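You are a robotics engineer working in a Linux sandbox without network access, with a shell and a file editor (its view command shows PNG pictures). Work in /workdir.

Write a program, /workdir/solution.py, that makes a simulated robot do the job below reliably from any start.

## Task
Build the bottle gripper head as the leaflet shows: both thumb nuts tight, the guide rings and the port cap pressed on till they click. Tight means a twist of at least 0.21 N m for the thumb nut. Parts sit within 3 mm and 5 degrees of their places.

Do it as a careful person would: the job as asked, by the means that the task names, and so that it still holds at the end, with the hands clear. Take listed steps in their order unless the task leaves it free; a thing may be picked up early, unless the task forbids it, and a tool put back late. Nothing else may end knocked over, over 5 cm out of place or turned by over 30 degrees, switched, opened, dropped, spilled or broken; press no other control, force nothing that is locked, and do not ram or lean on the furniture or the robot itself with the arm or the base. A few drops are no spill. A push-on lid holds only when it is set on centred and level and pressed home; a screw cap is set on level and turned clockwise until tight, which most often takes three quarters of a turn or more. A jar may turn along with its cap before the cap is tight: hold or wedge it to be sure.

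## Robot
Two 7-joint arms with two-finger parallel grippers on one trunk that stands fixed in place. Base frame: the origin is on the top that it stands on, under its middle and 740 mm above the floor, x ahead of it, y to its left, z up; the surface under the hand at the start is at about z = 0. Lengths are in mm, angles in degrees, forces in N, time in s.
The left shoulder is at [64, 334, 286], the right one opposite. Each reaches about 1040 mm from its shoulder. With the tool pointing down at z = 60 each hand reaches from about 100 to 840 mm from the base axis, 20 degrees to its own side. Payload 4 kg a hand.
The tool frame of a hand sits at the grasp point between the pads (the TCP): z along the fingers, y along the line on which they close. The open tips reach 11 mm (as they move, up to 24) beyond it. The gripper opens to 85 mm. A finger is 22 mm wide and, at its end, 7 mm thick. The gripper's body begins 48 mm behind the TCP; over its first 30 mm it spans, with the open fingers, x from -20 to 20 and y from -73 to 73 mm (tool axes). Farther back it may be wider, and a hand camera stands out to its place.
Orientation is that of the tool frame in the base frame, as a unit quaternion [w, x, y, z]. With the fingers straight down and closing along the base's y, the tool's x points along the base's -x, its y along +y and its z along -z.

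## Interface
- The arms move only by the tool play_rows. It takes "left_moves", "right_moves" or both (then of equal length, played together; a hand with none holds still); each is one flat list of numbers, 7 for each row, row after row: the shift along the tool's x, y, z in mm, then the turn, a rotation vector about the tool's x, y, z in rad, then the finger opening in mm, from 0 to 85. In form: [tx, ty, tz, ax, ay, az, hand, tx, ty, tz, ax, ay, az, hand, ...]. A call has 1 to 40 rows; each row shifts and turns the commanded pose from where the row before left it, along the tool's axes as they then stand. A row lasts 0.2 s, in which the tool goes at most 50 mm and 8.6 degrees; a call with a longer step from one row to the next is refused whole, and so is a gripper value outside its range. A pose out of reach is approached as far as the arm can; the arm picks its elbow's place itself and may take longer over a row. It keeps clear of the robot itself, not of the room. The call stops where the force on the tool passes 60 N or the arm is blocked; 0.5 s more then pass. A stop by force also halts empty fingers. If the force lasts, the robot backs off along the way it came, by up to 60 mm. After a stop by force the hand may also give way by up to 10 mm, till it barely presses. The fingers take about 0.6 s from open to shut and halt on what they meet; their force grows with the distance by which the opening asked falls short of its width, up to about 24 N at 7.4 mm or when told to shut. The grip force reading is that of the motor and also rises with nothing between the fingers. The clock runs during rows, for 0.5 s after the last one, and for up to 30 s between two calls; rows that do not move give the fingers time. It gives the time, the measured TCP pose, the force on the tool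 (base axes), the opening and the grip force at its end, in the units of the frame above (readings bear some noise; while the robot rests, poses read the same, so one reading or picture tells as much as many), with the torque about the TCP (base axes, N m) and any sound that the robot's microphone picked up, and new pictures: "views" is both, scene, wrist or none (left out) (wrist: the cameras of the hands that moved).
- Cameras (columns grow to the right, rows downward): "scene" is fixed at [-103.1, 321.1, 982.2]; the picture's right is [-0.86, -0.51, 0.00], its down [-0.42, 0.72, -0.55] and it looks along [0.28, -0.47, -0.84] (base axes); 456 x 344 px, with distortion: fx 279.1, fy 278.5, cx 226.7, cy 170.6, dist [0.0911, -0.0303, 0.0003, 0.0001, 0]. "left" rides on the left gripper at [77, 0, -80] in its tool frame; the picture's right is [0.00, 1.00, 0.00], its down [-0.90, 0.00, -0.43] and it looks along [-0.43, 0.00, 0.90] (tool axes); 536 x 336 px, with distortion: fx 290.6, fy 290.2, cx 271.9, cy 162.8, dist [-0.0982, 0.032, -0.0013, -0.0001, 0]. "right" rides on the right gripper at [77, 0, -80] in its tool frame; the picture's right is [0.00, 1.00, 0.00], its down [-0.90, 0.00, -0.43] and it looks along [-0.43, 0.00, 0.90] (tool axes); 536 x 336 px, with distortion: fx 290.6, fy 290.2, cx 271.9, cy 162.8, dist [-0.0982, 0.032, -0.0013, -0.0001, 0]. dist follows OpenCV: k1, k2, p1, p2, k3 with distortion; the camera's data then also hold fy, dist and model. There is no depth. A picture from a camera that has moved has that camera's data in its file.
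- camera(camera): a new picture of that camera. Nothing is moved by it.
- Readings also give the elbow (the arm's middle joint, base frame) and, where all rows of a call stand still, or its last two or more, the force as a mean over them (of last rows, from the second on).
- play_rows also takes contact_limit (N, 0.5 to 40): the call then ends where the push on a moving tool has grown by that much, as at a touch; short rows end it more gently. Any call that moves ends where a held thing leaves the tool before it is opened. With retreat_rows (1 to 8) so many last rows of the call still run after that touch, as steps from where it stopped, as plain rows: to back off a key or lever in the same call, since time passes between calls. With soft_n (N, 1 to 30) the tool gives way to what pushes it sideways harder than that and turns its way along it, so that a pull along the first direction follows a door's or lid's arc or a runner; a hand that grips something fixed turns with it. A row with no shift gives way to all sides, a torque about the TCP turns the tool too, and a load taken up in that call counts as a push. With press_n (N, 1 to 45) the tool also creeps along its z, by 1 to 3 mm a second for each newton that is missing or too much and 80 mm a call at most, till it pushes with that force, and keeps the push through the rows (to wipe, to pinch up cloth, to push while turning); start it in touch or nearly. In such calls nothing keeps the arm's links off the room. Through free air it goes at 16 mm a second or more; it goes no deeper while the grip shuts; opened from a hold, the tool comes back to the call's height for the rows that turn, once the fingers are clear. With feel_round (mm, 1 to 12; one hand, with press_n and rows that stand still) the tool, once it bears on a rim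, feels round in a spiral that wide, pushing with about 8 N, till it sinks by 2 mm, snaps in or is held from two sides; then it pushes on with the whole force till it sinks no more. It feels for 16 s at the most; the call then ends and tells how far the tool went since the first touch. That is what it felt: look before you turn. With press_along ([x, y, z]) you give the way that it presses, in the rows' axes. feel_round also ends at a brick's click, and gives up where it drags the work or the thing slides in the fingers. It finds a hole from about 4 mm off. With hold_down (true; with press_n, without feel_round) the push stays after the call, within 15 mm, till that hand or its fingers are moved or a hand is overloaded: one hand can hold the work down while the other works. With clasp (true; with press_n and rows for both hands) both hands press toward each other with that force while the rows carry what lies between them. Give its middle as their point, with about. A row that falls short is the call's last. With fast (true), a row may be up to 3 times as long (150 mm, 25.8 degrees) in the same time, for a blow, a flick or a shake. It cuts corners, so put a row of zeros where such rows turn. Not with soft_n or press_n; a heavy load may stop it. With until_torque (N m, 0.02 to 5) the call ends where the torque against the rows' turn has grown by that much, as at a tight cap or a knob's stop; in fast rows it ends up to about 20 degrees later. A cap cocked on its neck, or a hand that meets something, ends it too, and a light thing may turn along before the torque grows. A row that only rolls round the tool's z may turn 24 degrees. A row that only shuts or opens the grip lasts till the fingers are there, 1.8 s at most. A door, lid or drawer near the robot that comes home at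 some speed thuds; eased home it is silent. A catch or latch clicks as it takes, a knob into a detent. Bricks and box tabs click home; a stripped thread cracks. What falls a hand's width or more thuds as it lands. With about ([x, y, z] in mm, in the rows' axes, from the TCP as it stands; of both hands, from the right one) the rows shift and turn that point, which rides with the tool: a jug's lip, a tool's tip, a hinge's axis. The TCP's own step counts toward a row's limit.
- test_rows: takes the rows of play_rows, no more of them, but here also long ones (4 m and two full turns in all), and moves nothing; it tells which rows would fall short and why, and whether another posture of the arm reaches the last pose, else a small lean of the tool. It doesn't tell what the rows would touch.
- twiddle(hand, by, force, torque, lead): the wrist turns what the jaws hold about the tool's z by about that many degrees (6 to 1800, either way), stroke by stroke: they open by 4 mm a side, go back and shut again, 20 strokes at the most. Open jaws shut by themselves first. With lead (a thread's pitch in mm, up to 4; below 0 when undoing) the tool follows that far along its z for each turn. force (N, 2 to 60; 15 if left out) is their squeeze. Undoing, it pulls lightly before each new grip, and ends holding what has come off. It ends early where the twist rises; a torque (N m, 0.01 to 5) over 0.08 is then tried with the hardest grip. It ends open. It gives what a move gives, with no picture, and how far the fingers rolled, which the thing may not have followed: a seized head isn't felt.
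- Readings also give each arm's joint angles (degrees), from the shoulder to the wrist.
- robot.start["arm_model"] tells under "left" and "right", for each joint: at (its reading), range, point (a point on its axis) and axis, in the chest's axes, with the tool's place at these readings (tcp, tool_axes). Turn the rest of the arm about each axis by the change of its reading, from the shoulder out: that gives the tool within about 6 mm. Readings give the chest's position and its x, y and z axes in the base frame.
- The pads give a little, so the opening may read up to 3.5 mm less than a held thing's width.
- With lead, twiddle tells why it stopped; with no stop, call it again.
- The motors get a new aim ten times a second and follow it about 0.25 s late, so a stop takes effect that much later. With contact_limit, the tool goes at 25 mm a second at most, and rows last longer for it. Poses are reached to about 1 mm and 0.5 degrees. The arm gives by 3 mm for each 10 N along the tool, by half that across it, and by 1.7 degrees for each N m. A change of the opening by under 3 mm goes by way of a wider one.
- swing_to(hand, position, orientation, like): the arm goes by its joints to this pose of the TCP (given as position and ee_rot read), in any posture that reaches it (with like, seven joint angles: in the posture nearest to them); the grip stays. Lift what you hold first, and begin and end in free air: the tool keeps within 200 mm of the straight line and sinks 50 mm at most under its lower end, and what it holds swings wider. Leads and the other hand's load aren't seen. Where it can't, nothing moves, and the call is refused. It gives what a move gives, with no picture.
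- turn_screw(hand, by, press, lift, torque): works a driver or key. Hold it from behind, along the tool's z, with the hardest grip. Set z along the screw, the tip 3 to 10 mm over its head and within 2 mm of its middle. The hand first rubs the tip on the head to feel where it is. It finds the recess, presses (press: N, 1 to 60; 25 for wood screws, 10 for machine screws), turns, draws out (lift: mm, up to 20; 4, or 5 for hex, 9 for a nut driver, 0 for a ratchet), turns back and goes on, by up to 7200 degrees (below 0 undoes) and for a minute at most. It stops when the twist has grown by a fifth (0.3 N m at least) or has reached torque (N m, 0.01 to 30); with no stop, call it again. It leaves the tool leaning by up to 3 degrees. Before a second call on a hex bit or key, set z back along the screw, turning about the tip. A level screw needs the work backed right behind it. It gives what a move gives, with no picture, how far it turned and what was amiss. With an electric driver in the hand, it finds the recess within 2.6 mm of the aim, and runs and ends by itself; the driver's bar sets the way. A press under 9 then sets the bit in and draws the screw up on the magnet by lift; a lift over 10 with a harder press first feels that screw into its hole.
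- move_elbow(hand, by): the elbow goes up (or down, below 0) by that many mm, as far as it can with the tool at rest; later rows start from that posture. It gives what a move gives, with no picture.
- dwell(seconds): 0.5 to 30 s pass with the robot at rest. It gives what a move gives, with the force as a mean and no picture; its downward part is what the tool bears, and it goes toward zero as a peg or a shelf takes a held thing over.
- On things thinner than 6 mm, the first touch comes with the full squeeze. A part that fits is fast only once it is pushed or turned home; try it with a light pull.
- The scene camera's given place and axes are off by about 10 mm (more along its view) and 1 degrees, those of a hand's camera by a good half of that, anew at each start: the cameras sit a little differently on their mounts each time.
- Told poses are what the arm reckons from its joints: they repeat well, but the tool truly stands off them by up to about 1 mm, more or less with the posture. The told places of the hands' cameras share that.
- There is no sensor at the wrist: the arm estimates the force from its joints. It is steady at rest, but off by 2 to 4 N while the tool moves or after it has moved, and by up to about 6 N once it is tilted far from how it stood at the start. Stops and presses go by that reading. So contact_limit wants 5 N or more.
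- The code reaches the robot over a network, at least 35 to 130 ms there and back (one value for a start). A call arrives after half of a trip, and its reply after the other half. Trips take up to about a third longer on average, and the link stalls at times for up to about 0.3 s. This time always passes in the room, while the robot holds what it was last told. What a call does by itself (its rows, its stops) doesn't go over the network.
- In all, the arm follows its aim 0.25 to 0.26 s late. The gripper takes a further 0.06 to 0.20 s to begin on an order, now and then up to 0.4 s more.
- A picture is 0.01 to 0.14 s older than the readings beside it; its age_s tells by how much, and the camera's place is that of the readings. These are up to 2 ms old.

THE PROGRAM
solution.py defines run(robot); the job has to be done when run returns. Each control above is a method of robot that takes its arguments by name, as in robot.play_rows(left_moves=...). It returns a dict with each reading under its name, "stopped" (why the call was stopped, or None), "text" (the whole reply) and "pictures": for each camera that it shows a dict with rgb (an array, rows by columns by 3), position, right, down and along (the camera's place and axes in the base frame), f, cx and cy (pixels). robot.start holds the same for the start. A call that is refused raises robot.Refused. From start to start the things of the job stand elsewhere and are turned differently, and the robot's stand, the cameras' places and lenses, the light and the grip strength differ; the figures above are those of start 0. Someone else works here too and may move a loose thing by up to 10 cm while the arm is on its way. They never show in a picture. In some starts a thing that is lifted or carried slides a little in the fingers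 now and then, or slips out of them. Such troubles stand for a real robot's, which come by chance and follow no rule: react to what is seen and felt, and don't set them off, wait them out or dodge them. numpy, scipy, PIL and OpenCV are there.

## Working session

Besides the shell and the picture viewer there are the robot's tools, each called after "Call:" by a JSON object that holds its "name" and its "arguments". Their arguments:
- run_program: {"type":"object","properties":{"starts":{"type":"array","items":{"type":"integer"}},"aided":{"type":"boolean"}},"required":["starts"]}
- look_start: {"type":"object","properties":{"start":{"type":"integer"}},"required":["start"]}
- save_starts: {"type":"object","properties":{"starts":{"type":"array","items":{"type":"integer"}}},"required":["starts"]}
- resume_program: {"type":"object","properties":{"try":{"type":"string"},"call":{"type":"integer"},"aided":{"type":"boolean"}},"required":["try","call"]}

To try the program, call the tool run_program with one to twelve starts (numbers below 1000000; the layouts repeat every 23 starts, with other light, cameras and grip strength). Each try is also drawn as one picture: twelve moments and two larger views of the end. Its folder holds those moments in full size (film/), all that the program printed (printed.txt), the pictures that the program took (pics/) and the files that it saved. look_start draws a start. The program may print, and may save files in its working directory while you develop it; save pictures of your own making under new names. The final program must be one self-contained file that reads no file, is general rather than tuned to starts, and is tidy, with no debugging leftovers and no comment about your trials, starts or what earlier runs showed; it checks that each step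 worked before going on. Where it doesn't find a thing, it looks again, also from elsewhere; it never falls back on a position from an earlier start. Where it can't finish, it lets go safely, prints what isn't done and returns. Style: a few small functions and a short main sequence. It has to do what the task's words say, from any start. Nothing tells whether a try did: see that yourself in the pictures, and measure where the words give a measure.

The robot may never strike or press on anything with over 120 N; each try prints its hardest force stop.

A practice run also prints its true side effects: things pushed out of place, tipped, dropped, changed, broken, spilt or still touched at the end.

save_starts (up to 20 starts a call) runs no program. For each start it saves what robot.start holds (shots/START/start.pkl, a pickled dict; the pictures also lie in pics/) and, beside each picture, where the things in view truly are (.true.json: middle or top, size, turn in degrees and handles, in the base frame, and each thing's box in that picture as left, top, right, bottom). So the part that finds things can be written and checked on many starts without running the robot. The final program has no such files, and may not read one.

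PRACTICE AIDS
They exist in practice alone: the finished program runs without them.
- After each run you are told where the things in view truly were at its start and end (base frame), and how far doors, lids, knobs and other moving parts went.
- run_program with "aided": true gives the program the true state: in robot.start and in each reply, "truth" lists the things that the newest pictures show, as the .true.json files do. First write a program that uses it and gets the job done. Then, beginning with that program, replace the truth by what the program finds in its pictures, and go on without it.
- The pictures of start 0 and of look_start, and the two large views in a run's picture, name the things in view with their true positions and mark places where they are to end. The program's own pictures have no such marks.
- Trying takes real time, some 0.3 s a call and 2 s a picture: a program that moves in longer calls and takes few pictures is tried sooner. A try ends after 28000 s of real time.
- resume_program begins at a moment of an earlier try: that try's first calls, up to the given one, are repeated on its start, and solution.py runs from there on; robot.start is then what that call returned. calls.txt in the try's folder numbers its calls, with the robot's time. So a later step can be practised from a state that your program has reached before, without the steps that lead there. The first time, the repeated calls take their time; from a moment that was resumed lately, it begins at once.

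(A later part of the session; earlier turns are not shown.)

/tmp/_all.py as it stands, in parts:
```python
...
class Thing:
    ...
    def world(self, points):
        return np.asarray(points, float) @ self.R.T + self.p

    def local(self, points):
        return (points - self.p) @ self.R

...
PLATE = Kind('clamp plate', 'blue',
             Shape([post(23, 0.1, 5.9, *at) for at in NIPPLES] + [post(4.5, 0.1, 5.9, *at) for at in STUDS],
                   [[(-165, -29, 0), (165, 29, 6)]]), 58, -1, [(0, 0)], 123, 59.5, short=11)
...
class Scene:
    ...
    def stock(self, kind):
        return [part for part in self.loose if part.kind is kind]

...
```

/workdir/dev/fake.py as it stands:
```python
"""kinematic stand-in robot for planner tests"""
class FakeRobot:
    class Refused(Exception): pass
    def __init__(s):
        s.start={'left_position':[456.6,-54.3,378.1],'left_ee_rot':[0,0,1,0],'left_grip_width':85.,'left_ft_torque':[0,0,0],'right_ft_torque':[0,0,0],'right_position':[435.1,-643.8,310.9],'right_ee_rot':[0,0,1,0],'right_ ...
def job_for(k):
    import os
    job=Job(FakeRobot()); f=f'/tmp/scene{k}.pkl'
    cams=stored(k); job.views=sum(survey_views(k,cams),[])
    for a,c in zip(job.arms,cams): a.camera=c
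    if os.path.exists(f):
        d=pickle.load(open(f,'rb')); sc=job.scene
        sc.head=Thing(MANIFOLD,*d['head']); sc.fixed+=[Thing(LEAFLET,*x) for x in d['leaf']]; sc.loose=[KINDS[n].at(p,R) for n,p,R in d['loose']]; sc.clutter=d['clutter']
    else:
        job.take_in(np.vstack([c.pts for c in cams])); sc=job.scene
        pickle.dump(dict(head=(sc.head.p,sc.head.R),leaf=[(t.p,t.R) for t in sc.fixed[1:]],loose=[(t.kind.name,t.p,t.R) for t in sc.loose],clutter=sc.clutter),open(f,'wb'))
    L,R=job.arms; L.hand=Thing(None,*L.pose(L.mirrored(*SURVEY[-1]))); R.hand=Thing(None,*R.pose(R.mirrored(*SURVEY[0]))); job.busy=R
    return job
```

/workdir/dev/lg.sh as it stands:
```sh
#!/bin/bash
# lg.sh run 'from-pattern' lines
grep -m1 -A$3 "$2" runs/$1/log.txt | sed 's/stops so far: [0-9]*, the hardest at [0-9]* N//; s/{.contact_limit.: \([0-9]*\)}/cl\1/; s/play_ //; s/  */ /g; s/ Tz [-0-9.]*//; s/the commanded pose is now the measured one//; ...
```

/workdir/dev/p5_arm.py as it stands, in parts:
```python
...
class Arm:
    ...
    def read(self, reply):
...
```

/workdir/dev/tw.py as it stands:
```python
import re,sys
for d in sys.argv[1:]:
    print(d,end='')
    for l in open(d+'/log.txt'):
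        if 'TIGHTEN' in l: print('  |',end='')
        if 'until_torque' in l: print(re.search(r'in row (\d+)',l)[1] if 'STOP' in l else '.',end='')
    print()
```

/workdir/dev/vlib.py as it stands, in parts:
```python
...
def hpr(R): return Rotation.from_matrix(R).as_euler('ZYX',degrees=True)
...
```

Call:
{"name": "run_program", "arguments": {"starts": [0,2,4,5,7,8,9,11,16,22], "aided": true}}

```text
start 0: the program ran to its end; ended at 1339 s after 577 calls; force stops 0; side effects: none; picture: runs/023_start0/film.png
truly, at the start (base frame, mm): buffer ring middle [173.0, -122.0, 4.0], turned -61.0 degrees; gripper bell middle [343.0, 217.0, 35.0], turned 120.0 degrees; rubber liner middle [321.0, -248.0, 26.0], turned -112.0 degrees; buffer ring middle [313.0, 92.0, 4.0], turned 6.0 degrees; gripper bell middle [65.0, 225.0, 35.0], turned 95.0 degrees; rubber liner middle [291.0, -495.0, 26.0], turned -10.0 degrees; buffer ring middle [231.0, 23.0, 4.0], turned -177.0 degrees; gripper bell middle [138.0, -18.0, 35.0], turned 40.0 degrees; rubber liner middle [219.0, -454.0, 26.0], turned 164.0 degrees; clamp plate middle [396.0, -27.0, 15.0], turned -90.0 degrees; guide ring middle [267.0, -574.0, 10.0], turned 57.0 degrees; guide ring middle [334.0, -398.0, 10.0], turned 3.0 degrees; guide ring middle [28.0, -511.0, 10.0], turned 109.0 degrees; thumb nut middle [104.0, -238.0, 14.0], turned 46.0 degrees; thumb nut middle [298.0, -648.0, 14.0], turned 166.0 degrees; safety goggles middle [580.0, -750.0, 37.0], turned -75.0 degrees
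truly, at the end (base frame, mm): buffer ring middle [265.0, -282.0, 49.0], turned -99.0 degrees; gripper bell middle [265.0, -118.0, 88.0], turned 121.0 degrees; rubber liner middle [265.0, -201.0, 97.0], turned -123.0 degrees; gripper bell middle [265.0, -283.0, 88.0], turned -165.0 degrees; rubber liner middle [266.0, -118.0, 97.0], turned 43.0 degrees; buffer ring middle [265.0, -117.0, 49.0], turned -157.0 degrees; gripper bell middle [265.0, -200.0, 88.0], turned 40.0 degrees; rubber liner middle [266.0, -283.0, 97.0], turned -178.0 degrees; clamp plate middle [265.0, -200.0, 62.0], turned -90.0 degrees; guide ring middle [265.0, -200.0, 125.0], turned 87.0 degrees; guide ring middle [265.0, -118.0, 125.0], turned 53.0 degrees; guide ring middle [265.0, -283.0, 125.0], turned -171.0 degrees; thumb nut middle [265.0, -347.0, 79.0], turned -69.0 degrees; thumb nut middle [265.0, -53.0, 79.0], turned -56.0 degrees; port cap middle [203.0, -200.0, 47.0], turned -145.0 degrees
sim 1339 s, real 1984 s, cpu 102 s, calls 577

start 2: the program ran to its end; ended at 1277 s after 531 calls; force stops 0; side effects: none; picture: runs/023_start2/film.png
truly, at the start (base frame, mm): buffer ring middle [216.0, 30.0, 4.0], turned 50.0 degrees; gripper bell middle [42.0, -97.0, 35.0], turned -102.0 degrees; rubber liner middle [180.0, -772.0, 26.0], turned -39.0 degrees; buffer ring middle [122.0, 144.0, 4.0], turned -20.0 degrees; gripper bell middle [130.0, 53.0, 35.0], turned -70.0 degrees; rubber liner middle [197.0, -382.0, 26.0], turned -91.0 degrees; buffer ring middle [150.0, -104.0, 4.0], turned -27.0 degrees; gripper bell middle [389.0, 44.0, 35.0], turned 84.0 degrees; rubber liner middle [351.0, -672.0, 26.0], turned -35.0 degrees; clamp plate middle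 [350.0, -179.0, 11.0], turned -100.0 degrees; guide ring middle [136.0, -224.0, 10.0], turned 142.0 degrees; guide ring middle [15.0, -659.0, 10.0], turned -3.0 degrees; guide ring middle [119.0, -692.0, 10.0], turned 170.0 degrees; thumb nut middle [381.0, -381.0, 14.0], turned -10.0 degrees; port cap middle [428.0, -512.0, 12.0], turned -141.0 degrees; leaflet middle [538.0, -212.0, 133.0], turned -88.0 degrees
truly, at the end (base frame, mm): gripper bell middle [265.0, -383.0, 88.0], turned 178.0 degrees; rubber liner middle [264.0, -300.0, 97.0], turned 62.0 degrees; gripper bell middle [265.0, -218.0, 88.0], turned -70.0 degrees; rubber liner middle [266.0, -384.0, 97.0], turned -135.0 degrees; gripper bell middle [265.0, -300.0, 88.0], turned 84.0 degrees; rubber liner middle [266.0, -218.0, 97.0], turned -25.0 degrees; clamp plate middle [265.0, -300.0, 62.0], turned -90.0 degrees; guide ring middle [265.0, -383.0, 125.0], turned 143.0 degrees; guide ring middle [265.0, -218.0, 125.0], turned 97.0 degrees; guide ring middle [265.0, -300.0, 125.0], turned -110.0 degrees; thumb nut middle [265.0, -153.0, 79.0], turned -35.0 degrees; thumb nut middle [265.0, -447.0, 79.0], turned -131.0 degrees; port cap middle [203.0, -300.0, 47.0], turned -42.0 degrees
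sim 1277 s, real 2022 s, cpu 184 s, calls 531

start 4: the program ran to its end; ended at 1332 s after 579 calls; force stops 0; side effects: none; picture: runs/023_start4/film.png
truly, at the start (base frame, mm): buffer ring middle [329.0, 718.0, 4.0], turned -7.0 degrees; gripper bell middle [68.0, 530.0, 35.0], turned 123.0 degrees; rubber liner middle [311.0, -107.0, 26.0], turned 52.0 degrees; buffer ring middle [16.0, 621.0, 4.0], turned -129.0 degrees; gripper bell middle [390.0, 517.0, 35.0], turned -100.0 degrees; rubber liner middle [434.0, -14.0, 26.0], turned 48.0 degrees; buffer ring middle [210.0, 480.0, 4.0], turned 64.0 degrees; gripper bell middle [463.0, 621.0, 35.0], turned -25.0 degrees; rubber liner middle [365.0, -314.0, 26.0], turned 41.0 degrees; clamp plate middle [352.0, 285.0, 15.0], turned -102.0 degrees; guide ring middle [429.0, -205.0, 10.0], turned 178.0 degrees; guide ring middle [185.0, -307.0, 10.0], turned 118.0 degrees; thumb nut middle [372.0, 84.0, 14.0], turned 117.0 degrees; port cap middle [236.0, -99.0, 12.0], turned 87.0 degrees; dust mask middle [580.0, 720.0, 32.0], turned -96.0 degrees; leaflet middle [592.0, 226.0, 133.0], turned -93.0 degrees
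truly, at the end (base frame, mm): gripper bell middle [265.0, 118.0, 88.0], turned 12.0 degrees; rubber liner middle [264.0, 283.0, 97.0], turned 61.0 degrees; gripper bell middle [265.0, 200.0, 88.0], turned -100.0 degrees; rubber liner middle [265.0, 200.0, 97.0], turned 77.0 degrees; gripper bell middle [265.0, 283.0, 88.0], turned -24.0 degrees; rubber liner middle [264.0, 117.0, 97.0], turned 40.0 degrees; clamp plate middle [264.0, 200.0, 62.0], turned 90.0 degrees; guide ring middle [265.0, 200.0, 125.0], turned 178.0 degrees; guide ring middle [265.0, 283.0, 125.0], turned 134.0 degrees; guide ring middle [265.0, 118.0, 125.0], turned 98.0 degrees; thumb nut middle [265.0, 53.0, 79.0], turned -139.0 degrees; port cap middle [203.0, 200.0, 47.0], turned 84.0 degrees
sim 1332 s, real 2025 s, cpu 75 s, calls 579

start 5: the program ran to its end; ended at 1087 s after 478 calls; force stops 0; side effects: none; picture: runs/023_start5/film.png
truly, at the start (base frame, mm): buffer ring middle [214.0, 464.0, 4.0], turned -81.0 degrees; gripper bell middle [-5.0, 426.0, 35.0], turned -56.0 degrees; rubber liner middle [323.0, -119.0, 26.0], turned 161.0 degrees; buffer ring middle [302.0, 603.0, 4.0], turned -7.0 degrees; gripper bell middle [380.0, 592.0, 35.0], turned -172.0 degrees; rubber liner middle [56.0, -193.0, 26.0], turned 42.0 degrees; buffer ring middle [188.0, 597.0, 4.0], turned 41.0 degrees; gripper bell middle [290.0, 769.0, 35.0], turned -156.0 degrees; rubber liner middle [216.0, -86.0, 26.0], turned -28.0 degrees; clamp plate middle [340.0, 380.0, 17.0], turned -90.0 degrees; guide ring middle [353.0, 99.0, 10.0], turned 8.0 degrees; guide ring middle [263.0, -238.0, 10.0], turned -170.0 degrees; guide ring middle [41.0, 183.0, 10.0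], turned -49.0 degrees; thumb nut middle [297.0, 1.0, 14.0], turned 160.0 degrees; thumb nut middle [45.0, -106.0, 14.0], turned 38.0 degrees; port cap middle [251.0, -151.0, 12.0], turned -16.0 degrees
truly, at the end (base frame, mm): gripper bell middle [215.0, 168.0, 88.0], turned 154.0 degrees; rubber liner middle [215.0, 333.0, 97.0], turned -160.0 degrees; buffer ring middle [215.0, 332.0, 49.0], turned 5.0 degrees; gripper bell middle [215.0, 250.0, 88.0], turned 147.0 degrees; rubber liner middle [215.0, 168.0, 97.0], turned -60.0 degrees; buffer ring middle [215.0, 250.0, 49.0], turned -78.0 degrees; gripper bell middle [215.0, 332.0, 88.0], turned 156.0 degrees; rubber liner middle [215.0, 251.0, 97.0], turned 43.0 degrees; clamp plate middle [215.0, 250.0, 62.0], turned -90.0 degrees; guide ring middle [215.0, 250.0, 125.0], turned 28.0 degrees; guide ring middle [215.0, 168.0, 125.0], turned -159.0 degrees; guide ring middle [215.0, 332.0, 125.0], turned -99.0 degrees; thumb nut middle [215.0, 397.0, 79.0], turned 173.0 degrees; thumb nut middle [215.0, 103.0, 79.0], turned -7.0 degrees; port cap middle [153.0, 250.0, 47.0], turned -126.0 degrees
Trying again: the left arm has no free way.
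Trying again: the left arm has no free way.
Trying again: the left arm has no free way.
Trying again: the left arm has no free way.
Trying again: the left arm has no free way.
Trying again: the left arm has no free way.
Trying again: the right arm has no free way.
sim 1087 s, real 1735 s, cpu 115 s, calls 478

start 7: the program ran to its end; ended at 1121 s after 480 calls; force stops 0; side effects: none; picture: runs/023_start7/film.png
truly, at the start (base frame, mm): buffer ring middle [569.0, 132.0, 4.0], turned 122.0 degrees; gripper bell middle [294.0, 138.0, 35.0], turned -6.0 degrees; rubber liner middle [412.0, 150.0, 26.0], turned -58.0 degrees; buffer ring middle [722.0, 16.0, 4.0], turned 44.0 degrees; gripper bell middle [608.0, 274.0, 35.0], turned -87.0 degrees; rubber liner middle [222.0, 191.0, 26.0], turned 96.0 degrees; buffer ring middle [883.0, 22.0, 4.0], turned -140.0 degrees; gripper bell middle [757.0, 99.0, 35.0], turned 96.0 degrees; rubber liner middle [-95.0, -55.0, 26.0], turned 59.0 degrees; clamp plate middle [443.0, -102.0, 15.0], turned 179.0 degrees; guide ring middle [190.0, 83.0, 10.0], turned 13.0 degrees; guide ring middle [306.0, 268.0, 10.0], turned 18.0 degrees; guide ring middle [123.0, 255.0, 10.0], turned -180.0 degrees; thumb nut middle [406.0, -10.0, 14.0], turned -1.0 degrees; thumb nut middle [178.0, -135.0, 14.0], turned 123.0 degrees; port cap middle [97.0, -129.0, 12.0], turned 4.0 degrees
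truly, at the end (base frame, mm): gripper bell middle [483.0, 36.0, 88.0], turned -6.0 degrees; rubber liner middle [400.0, 35.0, 97.0], turned -61.0 degrees; gripper bell middle [400.0, 35.0, 88.0], turned -87.0 degrees; rubber liner middle [483.0, 35.0, 97.0], turned 98.0 degrees; gripper bell middle [317.0, 36.0, 88.0], turned 96.0 degrees; rubber liner middle [318.0, 36.0, 97.0], turned 179.0 degrees; clamp plate middle [400.0, 35.0, 62.0], turned 180.0 degrees; guide ring middle [483.0, 36.0, 125.0], turned 13.0 degrees; guide ring middle [400.0, 35.0, 125.0], turned 18.0 degrees; guide ring middle [317.0, 36.0, 125.0], turned -139.0 degrees; thumb nut middle [253.0, 35.0, 79.0], turned -42.0 degrees; thumb nut middle [547.0, 35.0, 79.0], turned 100.0 degrees; port cap middle [97.0, -129.0, 12.0], turned 4.0 degrees
Trying again: the fingers did not get a buffer ring.
Trying again: the fingers did not get a buffer ring.
Trying again: the right arm fell short of its way.
Trying again: the right arm fell short of its way.
Trying again: the right arm fell short of its way.
Trying again: the right arm fell short of its way.
Trying again: the right arm fell short of its way.
Trying again: the right arm fell short of its way.
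Trying again: the right arm fell short of its way.
Trying again: the right arm fell short of its way.
Stopped: a port cap could not be fitted. Not fitted: port cap
sim 1121 s, real 1777 s, cpu 144 s, calls 480

start 8: the program ran to its end; ended at 1733 s after 741 calls; force stops 0; side effects: none; picture: runs/023_start8/film.png
truly, at the start (base frame, mm): gripper bell middle [272.0, -273.0, 35.0], turned -72.0 degrees; rubber liner middle [594.0, 135.0, 26.0], turned -46.0 degrees; buffer ring middle [115.0, -62.0, 4.0], turned 66.0 degrees; rubber liner middle [872.0, 53.0, 26.0], turned -174.0 degrees; buffer ring middle [82.0, 42.0, 4.0], turned 13.0 degrees; gripper bell middle [-119.0, 11.0, 35.0], turned 94.0 degrees; rubber liner middle [662.0, 13.0, 26.0], turned -61.0 degrees; clamp plate middle [255.0, 85.0, 17.0], turned -9.0 degrees; guide ring middle [441.0, -284.0, 10.0], turned -144.0 degrees; guide ring middle [731.0, 110.0, 10.0], turned -82.0 degrees; guide ring middle [824.0, -24.0, 10.0], turned 115.0 degrees; thumb nut middle [678.0, -134.0, 14.0], turned 166.0 degrees; thumb nut middle [381.0, -188.0, 14.0], turned 99.0 degrees; port cap middle [718.0, -42.0, 12.0], turned 165.0 degrees; leaflet middle [344.0, 290.0, 133.0], turned 0.0 degrees
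truly, at the end (base frame, mm): gripper bell middle [317.0, -35.0, 88.0], turned -69.0 degrees; rubber liner middle [594.0, 135.0, 26.0], turned -46.0 degrees; gripper bell middle [400.0, -35.0, 88.0], turned -174.0 degrees; rubber liner middle [872.0, 53.0, 26.0], turned -174.0 degrees; gripper bell middle [482.0, -34.0, 88.0], turned -163.0 degrees; rubber liner middle [662.0, 13.0, 26.0], turned -61.0 degrees; clamp plate middle [400.0, -35.0, 62.0], turned -180.0 degrees; guide ring middle [441.0, -284.0, 10.0], turned -144.0 degrees; guide ring middle [731.0, 110.0, 10.0], turned -82.0 degrees; guide ring middle [824.0, -24.0, 10.0], turned 115.0 degrees; thumb nut middle [671.0, -142.0, 13.0], turned 158.0 degrees; thumb nut middle [253.0, -35.0, 79.0], turned 81.0 degrees; port cap middle [718.0, -42.0, 12.0], turned 165.0 degrees
Trying again: a thumb nut slipped out of the fingers.
Trying again: the fingers did not get a thumb nut.
Trying again: no thumb nut was found within reach.
Trying again: no thumb nut was found within reach.
Trying again: no thumb nut was found within reach.
Trying again: no thumb nut was found within reach.
Trying again: the fingers did not get a thumb nut.
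Trying again: no thumb nut was found within reach.
Stopped: a thumb nut could not be fitted. Not fitted: thumb nut, rubber liner, rubber liner, rubber liner, guide ring, guide ring, guide ring, port cap
sim 1733 s, real 2311 s, cpu 152 s, calls 741

start 9: the program ran to its end; ended at 1072 s after 486 calls; force stops 0; side effects: none; picture: runs/023_start9/film.png
truly, at the start (base frame, mm): buffer ring middle [155.0, 134.0, 4.0], turned 0.0 degrees; gripper bell middle [355.0, 654.0, 35.0], turned -23.0 degrees; rubber liner middle [379.0, -50.0, 26.0], turned 30.0 degrees; gripper bell middle [113.0, 686.0, 35.0], turned -3.0 degrees; rubber liner middle [304.0, -157.0, 26.0], turned -5.0 degrees; buffer ring middle [272.0, 475.0, 4.0], turned -115.0 degrees; gripper bell middle [167.0, 455.0, 35.0], turned 67.0 degrees; rubber liner middle [425.0, -256.0, 26.0], turned 43.0 degrees; clamp plate middle [374.0, 347.0, 17.0], turned -90.0 degrees; guide ring middle [200.0, 245.0, 10.0], turned 114.0 degrees; guide ring middle [44.0, -144.0, 10.0], turned 36.0 degrees; thumb nut middle [441.0, 58.0, 14.0], turned 151.0 degrees; thumb nut middle [269.0, -59.0, 14.0], turned -152.0 degrees; port cap middle [312.0, 192.0, 12.0], turned 160.0 degrees; leaflet middle [585.0, 189.0, 133.0], turned -92.0 degrees; dust mask middle [580.0, 720.0, 32.0], turned -96.0 degrees
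truly, at the end (base frame, mm): gripper bell middle [265.0, 200.0, 88.0], turned -33.0 degrees; rubber liner middle [265.0, 282.0, 97.0], turned 23.0 degrees; gripper bell middle [265.0, 282.0, 88.0], turned -54.0 degrees; rubber liner middle [265.0, 117.0, 97.0], turned -7.0 degrees; gripper bell middle [265.0, 117.0, 88.0], turned -23.0 degrees; rubber liner middle [265.0, 200.0, 97.0], turned 85.0 degrees; clamp plate middle [265.0, 199.0, 62.0], turned -90.0 degrees; guide ring middle [200.0, 245.0, 10.0], turned 114.0 degrees; guide ring middle [265.0, 282.0, 125.0], turned 65.0 degrees; guide ring middle [265.0, 200.0, 125.0], turned 36.0 degrees; thumb nut middle [265.0, 347.0, 79.0], turned -169.0 degrees; thumb nut middle [265.0, 53.0, 79.0], turned -135.0 degrees
Trying again: the fingers did not get a buffer ring.
Trying again: the right arm has no free way.
Trying again: the right arm has no free way.
Trying again: the right arm has no free way.
Trying again: the right arm has no free way.
Trying again: the right arm has no free way.
Trying again: the right arm has no free way.
Trying again: the right arm has no free way.
Trying again: the right arm has no free way.
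Stopped: a guide ring could not be fitted. Not fitted: guide ring, port cap
sim 1072 s, real 2196 s, cpu 477 s, calls 486

start 11: the program ran to its end; ended at 377 s after 182 calls; force stops 0; side effects: none; picture: runs/023_start11/film.png
truly, at the start (base frame, mm): buffer ring middle [121.0, 186.0, 4.0], turned -5.0 degrees; rubber liner middle [132.0, 14.0, 26.0], turned -140.0 degrees; gripper bell middle [298.0, 414.0, 35.0], turned 19.0 degrees; rubber liner middle [322.0, -524.0, 26.0], turned 75.0 degrees; buffer ring middle [287.0, 327.0, 4.0], turned 148.0 degrees; gripper bell middle [156.0, 293.0, 35.0], turned -151.0 degrees; rubber liner middle [389.0, -421.0, 26.0], turned -34.0 degrees; clamp plate middle [308.0, 20.0, 12.0], turned -97.0 degrees; guide ring middle [320.0, -236.0, 10.0], turned -155.0 degrees; guide ring middle [67.0, -125.0, 10.0], turned 83.0 degrees; guide ring middle [145.0, -528.0, 10.0], turned 91.0 degrees; thumb nut middle [225.0, -336.0, 14.0], turned 141.0 degrees; thumb nut middle [404.0, -282.0, 14.0], turned 89.0 degrees; port cap middle [173.0, -302.0, 12.0], turned 149.0 degrees; leaflet middle [524.0, -15.0, 133.0], turned -88.0 degrees; safety goggles middle [530.0, -600.0, 37.0], turned -75.0 degrees
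truly, at the end (base frame, mm): buffer ring middle [215.0, 33.0, 49.0], turned -17.0 degrees; gripper bell middle [215.0, 33.0, 88.0], turned 50.0 degrees; rubber liner middle [132.0, 14.0, 26.0], turned -140.0 degrees; gripper bell middle [214.0, -50.0, 88.0], turned -21.0 degrees; rubber liner middle [322.0, -524.0, 26.0], turned 75.0 degrees; gripper bell middle [215.0, -132.0, 88.0], turned -92.0 degrees; rubber liner middle [389.0, -421.0, 26.0], turned -34.0 degrees; clamp plate middle [312.0, 19.0, 3.0], turned -117.0 degrees; guide ring middle [320.0, -236.0, 10.0], turned -155.0 degrees; guide ring middle [67.0, -125.0, 10.0], turned 83.0 degrees; guide ring middle [145.0, -528.0, 10.0], turned 91.0 degrees; thumb nut middle [225.0, -336.0, 14.0], turned 141.0 degrees; thumb nut middle [404.0, -282.0, 14.0], turned 89.0 degrees; port cap middle [173.0, -302.0, 12.0], turned 149.0 degrees; leaflet middle [524.0, -15.0, 133.0], turned -88.0 degrees
Trying again: the fingers did not get a buffer ring.
Trying again: the fingers did not get a clamp plate.
Trying again: the fingers did not get a clamp plate.
Trying again: a clamp plate slipped out of the fingers.
Trying again: a clamp plate slipped out of the fingers.
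Trying again: no part that is needed is in sight and within reach.
Trying again: no part that is needed is in sight and within reach.
Trying again: no part that is needed is in sight and within reach.
Trying again: no part that is needed is in sight and within reach.
Stopped: a clamp plate could not be fitted. Not fitted: clamp plate, thumb nut, thumb nut, rubber liner, rubber liner, rubber liner, guide ring, guide ring, guide ring, port cap
sim 376 s, real 769 s, cpu 92 s, calls 182

start 16: the program ran to its end; ended at 738 s after 307 calls; force stops 0; side effects: none; picture: runs/023_start16/film.png
truly, at the start (base frame, mm): buffer ring middle [505.0, -29.0, 4.0], turned -125.0 degrees; gripper bell middle [411.0, 85.0, 35.0], turned -178.0 degrees; rubber liner middle [333.0, -646.0, 26.0], turned 127.0 degrees; buffer ring middle [165.0, -37.0, 4.0], turned -165.0 degrees; gripper bell middle [277.0, 34.0, 35.0], turned -94.0 degrees; rubber liner middle [217.0, -759.0, 26.0], turned -24.0 degrees; gripper bell middle [188.0, 210.0, 35.0], turned -130.0 degrees; rubber liner middle [490.0, -668.0, 26.0], turned -172.0 degrees; clamp plate middle [385.0, -166.0, 17.0], turned -88.0 degrees; guide ring middle [64.0, -434.0, 10.0], turned 83.0 degrees; guide ring middle [321.0, -514.0, 10.0], turned -150.0 degrees; guide ring middle [100.0, -701.0, 10.0], turned 79.0 degrees; thumb nut middle [167.0, -687.0, 14.0], turned -75.0 degrees; port cap middle [405.0, -597.0, 12.0], turned 108.0 degrees; leaflet middle [560.0, -321.0, 133.0], turned -97.0 degrees; dust mask middle [580.0, 220.0, 32.0], turned -96.0 degrees
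truly, at the end (base frame, mm): gripper bell middle [265.0, -300.0, 88.0], turned -178.0 degrees; rubber liner middle [333.0, -646.0, 26.0], turned 127.0 degrees; gripper bell middle [264.0, -217.0, 88.0], turned -74.0 degrees; rubber liner middle [217.0, -759.0, 26.0], turned -24.0 degrees; gripper bell middle [264.0, -382.0, 88.0], turned -170.0 degrees; rubber liner middle [490.0, -668.0, 26.0], turned -172.0 degrees; clamp plate middle [265.0, -300.0, 62.0], turned -90.0 degrees; guide ring middle [64.0, -434.0, 10.0], turned 83.0 degrees; guide ring middle [321.0, -514.0, 10.0], turned -150.0 degrees; guide ring middle [100.0, -701.0, 10.0], turned 79.0 degrees; thumb nut middle [265.0, -153.0, 79.0], turned 166.0 degrees; thumb nut middle [167.0, -687.0, 14.0], turned -75.0 degrees; port cap middle [405.0, -597.0, 12.0], turned 108.0 degrees; leaflet middle [560.0, -321.0, 133.0], turned -97.0 degrees
Stopped: a thumb nut does not get tight. Not fitted: thumb nut, thumb nut, rubber liner, rubber liner, rubber liner, guide ring, guide ring, guide ring, port cap
sim 738 s, real 1140 s, cpu 48 s, calls 307

start 22: the program ran to its end; ended at 1198 s after 549 calls; force stops 0; side effects: none; picture: runs/023_start22/film.png
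truly, at the start (base frame, mm): buffer ring middle [314.0, 387.0, 4.0], turned -7.0 degrees; gripper bell middle [58.0, -110.0, 35.0], turned 6.0 degrees; rubber liner middle [120.0, -527.0, 26.0], turned 151.0 degrees; buffer ring middle [284.0, 75.0, 4.0], turned -103.0 degrees; gripper bell middle [107.0, 221.0, 35.0], turned -80.0 degrees; buffer ring middle [182.0, 352.0, 4.0], turned -156.0 degrees; gripper bell middle [64.0, 96.0, 35.0], turned -75.0 degrees; rubber liner middle [-13.0, -169.0, 26.0], turned -115.0 degrees; clamp plate middle [292.0, 53.0, 17.0], turned -92.0 degrees; guide ring middle [-65.0, -356.0, 10.0], turned -114.0 degrees; guide ring middle [342.0, -412.0, 10.0], turned -164.0 degrees; guide ring middle [266.0, -519.0, 10.0], turned 81.0 degrees; thumb nut middle [303.0, -306.0, 14.0], turned -87.0 degrees; thumb nut middle [224.0, -306.0, 14.0], turned -133.0 degrees; port cap middle [252.0, -153.0, 12.0], turned -3.0 degrees; leaflet middle [485.0, -48.0, 133.0], turned -84.0 degrees
truly, at the end (base frame, mm): gripper bell middle [165.0, -100.0, 88.0], turned 6.0 degrees; rubber liner middle [165.0, -17.0, 97.0], turned -87.0 degrees; gripper bell middle [166.0, -183.0, 88.0], turned 0.0 degrees; rubber liner middle [166.0, -183.0, 97.0], turned -106.0 degrees; gripper bell middle [165.0, -18.0, 88.0], turned -74.0 degrees; rubber liner middle [165.0, -101.0, 97.0], turned -122.0 degrees; clamp plate middle [165.0, -100.0, 62.0], turned -90.0 degrees; guide ring middle [166.0, -183.0, 125.0], turned 107.0 degrees; guide ring middle [165.0, -100.0, 125.0], turned -134.0 degrees; guide ring middle [165.0, -18.0, 125.0], turned 151.0 degrees; thumb nut middle [165.0, 47.0, 79.0], turned -52.0 degrees; thumb nut middle [165.0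, -247.0, 79.0], turned -139.0 degrees; port cap middle [103.0, -100.0, 47.0], turned -3.0 degrees
sim 1198 s, real 1763 s, cpu 85 s, calls 549
```

```bash
cd /workdir
python3 dev/tw.py runs/023_start*; dev/lg.sh 023_start7 "MOUNT (port" 22 230
```

```text
runs/023_start0  |............3.62  |................8..2....2..32
runs/023_start11
runs/023_start16  |.............3.........6
runs/023_start2  |.................3.53  |...........32
runs/023_start22  |......4....82  |............4.......58..532
runs/023_start4  |................6...34  |..............8.....2.22
runs/023_start5  |................85  |...........22
runs/023_start7  |...........33  |...........56
runs/023_start8  |...........22
runs/023_start9  |.8...............44  |84.........3.3.22
1098.9 MOUNT (port cap, [ 0 -62 34])
1098.9 plan -> (<port cap [ 96.8 -127.5 0. ]>, left, <port cap [ 0. 0. 34.8] [180. 0. 180.]>, None) cpu 0.7
1098.9 PICK (<port cap [ 96.8 -127.5 0. ]>, left, <port cap [ 0. 0. 34.8] [180. 0. 180.]>)
1104.2 #465 r 28 [ 364.7 -567.4 342.9] [127.3 8.1 0. ] w 64.8 F [-1.3 1. -0.2] j3 -86 right hand out of reach, approached as far as the arm can: row 18 (row 18: joint 1 at its end (1 is at the shoulder); short by 5.0 mm and 1.0 de
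1104.9 #466 r 9 [ 344.7 -576.3 348.2] [125.4 7. 0.5] w 64.8 F [-2. -0.8 0.5] j3 -86 right hand out of reach, approached as far as the arm can: row 1 (row 1: joint 1 at its end (1 is at the shoulder); short by 14.0 mm and 2.0 degre
1104.9 TROUBLE in pick the right arm fell short of its way
1104.9 plan -> (<port cap [ 96.8 -127.5 0. ]>, left, <port cap [ 0. 0. 34.8] [180. 0. 180.]>, None) cpu 0.7
1104.9 PICK (<port cap [ 96.8 -127.5 0. ]>, left, <port cap [ 0. 0. 34.8] [180. 0. 180.]>)
1106.6 #467 r 8 [ 344.1 -577.6 349.4] [124.9 6.9 0.5] w 64.8 F [-0.7 0.3 0.9] j3 -86 right hand out of reach, approached as far as the arm can: row 1 (row 1: joint 1 at its end (1 is at the shoulder); short by 40.0 mm and 4.0 degr
1107.3 #468 r 8 [ 331.5 -581.4 351.3] [123.4 6.2 0.9] w 64.8 F [-0.5 -0.4 0.4] j3 -85 right hand out of reach, approached as far as the arm can: row 1 (row 1: joint 1 at its end (1 is at the shoulder); short by 26.0 mm and 3.0 deg
1107.3 TROUBLE in pick the right arm fell short of its way
1107.3 plan -> (<port cap [ 96.8 -127.5 0. ]>, left, <port cap [ 0. 0. 34.8] [180. 0. 180.]>, None) cpu 0.7
1107.3 PICK (<port cap [ 96.8 -127.5 0. ]>, left, <port cap [ 0. 0. 34.8] [180. 0. 180.]>)
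1109.0 #469 r 8 [ 329.6 -583.8 352.9] [123.5 5.6 0.5] w 64.8 F [-1.3 -0.5 1. ] j3 -87 right hand out of reach, approached as far as the arm can: row 1 (row 1: joint 1 at its end (1 is at the shoulder); short by 36.0 mm and 4.0 deg
1109.7 #470 r 8 [ 317. -587.9 355.6] [121.9 5.2 0.6] w 64.8 F [-1.6 -0.4 0.6] j3 -92 right hand out of reach, approached as far as the arm can: row 1 (row 1: joint 1 at its end (1 is at the shoulder); short by 24.0 mm and 3.0 degr
1109.7 TROUBLE in pick the right arm fell short of its way
1109.7 plan -> (<port cap [ 96.8 -127.5 0. ]>, left, <port cap [ 0. 0. 34.8] [180. 0. 180.]>, None) cpu 0.6
1109.7 PICK (<port cap [ 96.8 -127.5 0. ]>, left, <port cap [ 0. 0. 34.8] [180. 0. 180.]>)
1111.2 #471 r 7 [ 314.9 -590.9 357. ] [121.5 4.6 0.7] w 64.8 F [-0.8 -0.8 1.1] j3 -92 right hand out of reach, approached as far as the arm can: row 1 (row 1: joint 1 at its end (1 is at the shoulder); short by 38.0 mm and 4.0 deg
1112.0 #472 r 7 [ 297.4 -597.1 360.8] [119.5 3.7 1.1] w 64.8 F [-0.8 -0.1 1.9] j3 -90 right hand out of reach, approached as far as the arm can: row 1 (row 1: joint 1 at its end (1 is at the shoulder); short by 20.0 mm and 2.0 deg
1112.0 TROUBLE in pick the right arm fell short of its way
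1112.0 plan -> (<port cap [ 96.8 -127.5 0. ]>, left, <port cap [ 4.9 0. 35.6] [180. -7. 180.]>, None) cpu 0.6
1112.0 PICK (<port cap [ 96.8 -127.5 0. ]>, left, <port cap [ 4.9 0. 35.6] [180. -7. 180.]>)
```

```bash
cd /workdir && dev/lg.sh 023_start11 "MOUNT (clamp" 72 170 | grep -v "picture\|TROUBLE in [mp]\|SEARCH\|search ->\|PICK"
```

```text
 282.4 MOUNT (clamp plate, [ 0. 0. 59.5])
 282.4 plan -> (<clamp plate [309.4 20.2 8.6] [ 83.2 0. -19.4]>, right, <clamp plate [ 0. 0. 12.4] [180. 0. 180.]>, <clamp plate [200. 240. 0.] [45. 0. 0.]>) cpu 4.4
 289.5 #143 r 9 [309.1 19.8 91. ] [-96.8 0. -0.2] w 85.2 F [-0.1 0.8 0.4] j3 -57 
 289.5 fit in confirm <clamp plate [309.4 20.2 8.6] [ 83.2 0. -19.4]> moved [-1. -0.2 0.5] [0.3 0.2 0.1] share 0.86
 291.1 #145 r 3 [309.3 19.6 91.1] [-96.8 0. -0.2] w 68.0 F [0.1 1.2 0.2] j3 -57 
 293.1 #146 r 1 cl10 [309.4 19.6 56.3] [-96.8 0.2 0.3] w 68.0 F [ 0.3 0.8 -0.2] j3 -53 
 295.1 #147 r 1 cl8 [309.3 19.7 21.7] [-96.8 0.2 0.3] w 68.0 F [ 1.4 0.5 -0.4] j3 -49 
 296.8 #148 r 3 [310.8 19.8 28.2] [-96.6 0.1 -0.7] w 48.8 F [ 1.7 -2.2 12.8] j3 -51 
 299.6 #149 r 3 [311. 19.1 28.1] [-96.8 0.1 -1.1] w 68.0 F [-0.6 0.5 -0.9] j3 -51 
 300.7 #150 r 3 [306.7 19.9 85.3] [-96.9 0.5 1.1] w 68.0 F [-0.9 1.1 -1.5] j3 -55 
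 302.8 #151 r 7 [300. 3.1 233. ] [-120.1 -9.9 0.1] w 85.2 F [-0.1 -1.1 -0.5] j3 -67 
 302.8 plan -> (<clamp plate [292.7 22.4 2.5] [80.7 -0.8 0.3]>, right, <clamp plate [-40.7 0. 25. ] [180. -7. 180.]>, None) cpu 7.1
 313.4 #153 r 7 [299.8 65.3 93.3] [-99.2 6. -0.3] w 85.2 F [ 0.2 1.5 -1.9] j3 -55 
 313.4 fit in confirm <clamp plate [292.7 22.4 2.5] [80.7 -0.8 0.3]> moved [ 0.5 0.5 -0.4] [-0.1 0.3 0.2] share 0.89
 315.0 #155 r 3 [299.7 65.3 93.1] [-99.3 6. -0.2] w 68.0 F [ 0.6 1.3 -0.8] j3 -55 
 317.0 #156 r 1 cl10 [299.5 65.6 57.1] [-98.9 6.5 0. ] w 68.0 F [-0.1 0. 0.4] j3 -52 
 319.0 #157 r 1 cl8 [298.5 65.6 24.7] [-98.8 6.4 -0.3] w 69.2 F [ 1.9 -1.7 4.7] j3 -50 
 325.0 #158 r 3 [299.1 67.9 30.6] [-98.9 5.8 0. ] w 0.0 F [-0.7 -0.9 15.9] j3 -50 
 327.4 #159 r 3 [299. 67.8 30.6] [-98.9 5.8 0. ] w 68.0 F [ 1.3 1. -0.8] j3 -50 
 328.6 #160 r 3 [298.7 63.8 84.8] [-99.3 7.1 0. ] w 68.0 F [ 0.7 -0.4 -1.1] j3 -53 
 332.1 #161 r 14 [393.6 23.6 211.8] [179.8 19.9 0.3] w 85.2 F [-1.1 -0.2 -0.5] j3 -42 
 332.1 plan -> (<clamp plate [295.5 21.7 -0.1] [79.3 0.1 0.1]>, right, <clamp plate [-38.8 0. 33.4] [180. -14. 180.]>, None) cpu 7.4
 344.2 #163 r 14 [302.9 66.9 92.7] [-100.5 14.3 0.1] w 85.2 F [ 0.9 -0.7 -1.9] j3 -52 
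 344.2 fit in confirm <clamp plate [295.5 21.7 -0.1] [79.3 0.1 0.1]> moved [-0.1 0.1 0.1] [-0.2 -0.1 -0.1] share 0.97
 345.8 #165 r 3 [303.2 66.8 92.9] [-100.6 14.1 0.1] w 68.0 F [ 1.2 -0.7 -1.4] j3 -52 
 347.8 #166 r 1 cl10 [303.6 67.1 58. ] [-100.6 14.1 0.1] w 68.0 F [ 1.1 -0.1 -1. ] j3 -50 
 349.8 #167 r 1 cl8 [304.4 66.6 23.3] [-100.5 13.9 -0.5] w 68.4 F [1.9 0.5 1.6] j3 -49 
 351.4 #168 r 3 [303.6 67.5 25.7] [-100.6 13.9 -0.3] w 57.6 F [0.3 0.5 5.3] j3 -49 
 353.3 #169 r 1 cl15 [324.4 64.4 31.5] [-100.7 13.4 -0.5] w 0.0 F [ 0.7 -0.3 4.7] j3 -49 STOP stopped in row 1 (right hand): the held thing left the tool; 
 357.3 #170 r 17 [418.6 30. 208.6] [160. 20. 0.3] w 85.2 F [-1.4 0.2 -0.5] j3 -39 
 358.1 #171 r 1 [418.3 30.3 212.2] [160.1 20. 0.2] w 85.2 F [-1.9 0.4 -0.4] j3 -39 
 358.1 plan -> (<clamp plate [304.5 20.7 0.6] [72.1 0.5 -0.3]>, right, <clamp plate [-40.5 0. 26.7] [180. -7. 180.]>, None) cpu 1.7
 364.9 #173 r 15 [318.2 63.8 91.4] [-107.9 7.3 -0.1] w 85.2 F [ 0.4 0.1 -0.3] j3 -52 
 364.9 fit in confirm <clamp plate [304.5 20.7 0.6] [72.1 0.5 -0.3]> moved [-0.4 1. -0.4] [ 0. -0.4 -0.4] share 0.96
 366.5 #175 r 3 [318.4 63.7 91.6] [-108.1 7.3 -0.1] w 68.4 F [ 0.6 -0.5 -1. ] j3 -52 
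 368.5 #176 r 1 cl10 [317.3 61.2 56.7] [-108.1 6.9 -0.1] w 68.4 F [-0.3 0. -0.7] j3 -49 
 370.5 #177 r 1 cl8 [316.3 61.7 22.2] [-108.7 7.1 0. ] w 68.4 F [ 2. 1.2 -0.4] j3 -46 
 372.1 #178 r 3 [316.7 61.5 22.3] [-108.5 7. 0.1] w 58.0 F [ 1.6 0.2 -1.5] j3 -47 
 373.9 #179 r 1 cl15 [340.4 56.8 31.2] [-108.5 6.6 0.1] w 19.2 F [1.8 0.5 4.8] j3 -48 
 375.7 #180 r 6 [345.6 99.3 223.8] [-99.7 5.8 -0.1] w 85.2 F [-0.5 -0.4 -1.5] j3 -57 
 376.5 #181 r 1 [348.8 98.4 230. ] [-100. 4.9 -0.4] w 85.2 F [ 0.8 0.6 -0.3] j3 -57 
```

```bash
cd /workdir && cat > /tmp/t1.py <<'E'
exec(open('dev/vlib.py').read()); exec(open('dev/fake.py').read())
for k in range(23):
    job=job_for(k); sc=job.scene; pl=sc.stock(PLATE)[0]; a=hpr(pl.R)
    if abs(a[1])+abs(a[2])>2.5:
        low=min((-29,29),key=lambda y:pl.world([0,y,0])[2])
        print(k,pl.p.round(1),a.round(1),'low edge z',pl.world([[-165,low,0],[-41,low,0],[0,low,0],[41,low,0],[165,low,0]])[:,2].round(1),'low side in head frame',sc.head.local(pl.world([[0,low,0],[0,-low,0]]))[:,:2].round().tolist())
E
python3 /tmp/t1.py; grep -h -A14 "PICK (<clamp" runs/023_start{0,4,22,8}/log.txt | grep "PICK\|play_ 3 .* w 5" | cut -c1-150
```

```text
0 [396.8 -26.9  12. ] [90.2  1.9 11.2] low edge z [11.8  7.7  6.4  5.   1. ] low side in head frame [[-173.0, 158.0], [-173.0, 102.0]]
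2 [ 350.  -177.5    8. ] [80.3 -2.7 -0.7] low edge z [-0.2  5.7  7.7  9.6 15.5] low side in head frame [[-126.0, 56.0], [-116.0, 113.0]]
4 [352.9 285.3  11.8] [ 77.7  -2.2 -10.2] low edge z [ 0.4  5.1  6.7  8.2 12.9] low side in head frame [[-91.0, 60.0], [-79.0, 116.0]]
6 [ 418.  -159.9   12.5] [86.3  1.2 19.2] low edge z [ 6.4  3.8  3.   2.1 -0.5] low side in head frame [[-138.0, 179.0], [-142.0, 124.0]]
7 [ 444.2 -101.2   11.7] [-1.4  4.2  1. ] low edge z [23.4 14.2 11.2  8.2 -0.9] low side in head frame [[-42.0, 166.0], [-44.0, 108.0]]
11 [309.4  20.2   8.4] [ 83.2   0.2 -19.6] low edge z [-0.8 -1.2 -1.3 -1.4 -1.9] low side in head frame [[-73.0, 67.0], [-67.0, 121.0]]
12 [428.2   1.5   8.4] [86.4  0.7 15.4] low edge z [ 2.7  1.2  0.7  0.2 -1.2] low side in head frame [[-99.0, 191.0], [-103.0, 135.0]]
13 [351.4 245.7   9.5] [76.7 -3.  -0.9] low edge z [ 0.5  6.9  9.1 11.2 17.6] low side in head frame [[-152.0, 59.0], [-139.0, 115.0]]
14 [426.  -45.7  11.2] [82.   1.7 13.3] low edge z [ 9.3  5.7  4.5  3.3 -0.3] low side in head frame [[-149.0, 188.0], [-157.0, 133.0]]
15 [ 371.3 -116.5   11.1] [ 82.5  -2.1 -10.7] low edge z [-0.3  4.2  5.7  7.2 11.8] low side in head frame [[-87.0, 78.0], [-80.0, 134.0]]
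20 [358.5 134.6  10.7] [91.5 -1.5 12.2] low edge z [0.1 3.4 4.5 5.6 9. ] low side in head frame [[-87.0, 171.0], [-85.0, 114.0]]
 270.1 PICK (<clamp plate [396.6 -27.1  12.3] [90.2  1.8 10.6]>, left, <clamp plate [ 0.   0.  13.4] [180.   0. 180.]>)
 285.4    #138 l play_ 3  [395.9 -26.1  26.1] [90.5 -2.  -0.1] w 58.0 F [-0.3  1.   1.5] Tz 0.05 j3 -22  
 286.8    #139 l play_ 3  [395.8 -27.   96.4] [90.2 -1.9 -0.1] w 58.0 F [-0.7  2.2 -0.2] Tz -0.07 j3 -28  
 296.0 PICK (<clamp plate [480. 200.   0.] [135.   0.   0.]>, left, <clamp plate [ 0.  0. 21.] [180.   0. 180.]>)
 305.8    #150 l play_ 3  [480.  199.3  21.5] [135.3  -0.2   0.2] w 58.0 F [-0.8  1.2  3.2] Tz -0.11 j3 -12  
 307.0    #151 l play_ 3  [480.  199.7  90.5] [134.8  -0.2  -0.1] w 58.0 F [0.  2.4 0.3] Tz -0.05 j3 -16  
 313.0    #154 l play_ 3  [ 265.7 -199.5  174.3] [90.3  0.2  0.5] w 58.0 F [-0.4  0.4 -0.7] Tz -0.06 j3 -28  
 251.1 PICK (<clamp plate [353.1 285.3  11.9] [ 77.8  -2.  -10.5]>, left, <clamp plate [-41.3   0.   19.9] [180.  -7. 180.]>)
 271.9    #134 l play_ 3  [361.5 326.3  28.3] [-102.4    4.3    0.1] w 58.0 F [ 0.7 -0.2 -0.1] Tz 0.0 j3 10  
 275.8    #136 l play_ 3  [371.9 376.4 101.1] [-102.3    4.7   -0.1] w 58.0 F [ 1.  -1.8 -3.2] Tz -0.07 j3 20  
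 288.0 PICK (<clamp plate [ 520. -120.    0.] [0. 0. 0.]>, left, <clamp plate [ 0.  0. 21.] [180.   0. 180.]>)
 298.4    #147 l play_ 3  [ 520.6 -120.    20.6] [-179.8    0.     0.1] w 58.0 F [-1.4 -0.9  0.5] Tz 0.24 j3 2  
 299.8    #148 l play_ 3  [ 519.8 -121.1   90.3] [179.8  -0.3  -0. ] w 58.0 F [ 0.1 -0.9 -2.1] Tz 0.04 j3 2  
 305.0    #151 l play_ 3  [264.9 200.3 174.6] [90.2  0.2 -0.1] w 58.0 F [-0.1  0.3 -2. ] Tz 0.02 j3 -23  
 158.3 PICK (<clamp plate [290.8  52.8  13.2] [88.3  0.1  1.6]>, right, <clamp plate [ 0.  0. 18.] [180.   0. 180.]>)
 174.9    #74 r play_ 3  [292.8  53.2  32.1] [-91.6   0.2   0.4] w 58.0 F [0.8 0.9 0. ] Tz 0.2 j3 -41  
 176.1    #75 r play_ 3  [293.   52.  100.5] [-92.4   0.1  -0.2] w 58.0 F [ 0.8  1.2 -1.5] Tz 0.07 j3 -48  
 305.3 PICK (<clamp plate [320. 320.   0.] [0. 0. 0.]>, right, <clamp plate [ 0.  0. 21.] [180.   0. 180.]>)
 318.1    #153 r play_ 3  [320.  319.6  21.4] [-179.7   -0.    -0.1] w 58.0 F [1.8 1.  1.4] Tz -0.02 j3 -33  
 319.5    #154 r play_ 3  [319.8 321.1  90.3] [-179.7   -0.     0. ] w 58.0 F [ 0.9  0.1 -2.5] Tz -0.04 j3 -33  
 156.6 PICK (<clamp plate [254.2  85.9  15.4] [170.9   0.1  -0.9]>, right, <clamp plate [ 0.   0.  18.3] [180.   0. 180.]>)
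 173.4    #75 r play_ 3  [255.   85.2  33.3] [171.1  -0.3  -0.4] w 58.1 F [-0.2 -0.1  0.3] Tz 0.06 j3 -23  
 174.6    #76 r play_ 3  [254.7  85.5 103.3] [170.4  -0.1   0.2] w 58.1 F [-0.6  0.5 -1.5] Tz -0.17 j3 -29  
 283.7 PICK (<clamp plate [ 480. -360.    0.] [0. 0. 0.]>, right, <clamp plate [ 0.  0. 21.] [180.   0. 180.]>)
 298.3    #141 r play_ 3  [ 480.  -360.7   21.1] [-179.5    0.2   -0.2] w 58.1 F [-0.1  1.2  1.9] Tz 0.07 j3 -26  
 299.6    #142 r play_ 3  [ 480.3 -360.2   91. ] [-179.5    0.1   -0.1] w 58.1 F [-0.6 -0.7 -2.8] Tz -0.07 j3 -32  
 427.1 PICK (<clamp plate [160.   0.   0.] [45.  0.  0.]>, left, <clamp plate [ 0.  0. 21.] [180.   0. 180.]>)
 437.3    #202 l play_ 3  [160.   -0.6  21.7] [44.8 -0.2 -0.2] w 58.1 F [-0.6  0.4  1.5] Tz 0.15 j3 -4  
 438.5    #203 l play_ 3  [160.2  -0.8  90.4] [45.3  0.1  0.3] w 58.1 F [-0.4  0.1 -4. ] Tz 0.1 j3 -7  
 444.8    #206 l play_ 3  [399.4 -34.4 174.6] [179.9  -0.1  -0.2] w 58.1 F [ 0.1  2.5 -1.8] Tz 0.02 j3 25  
```

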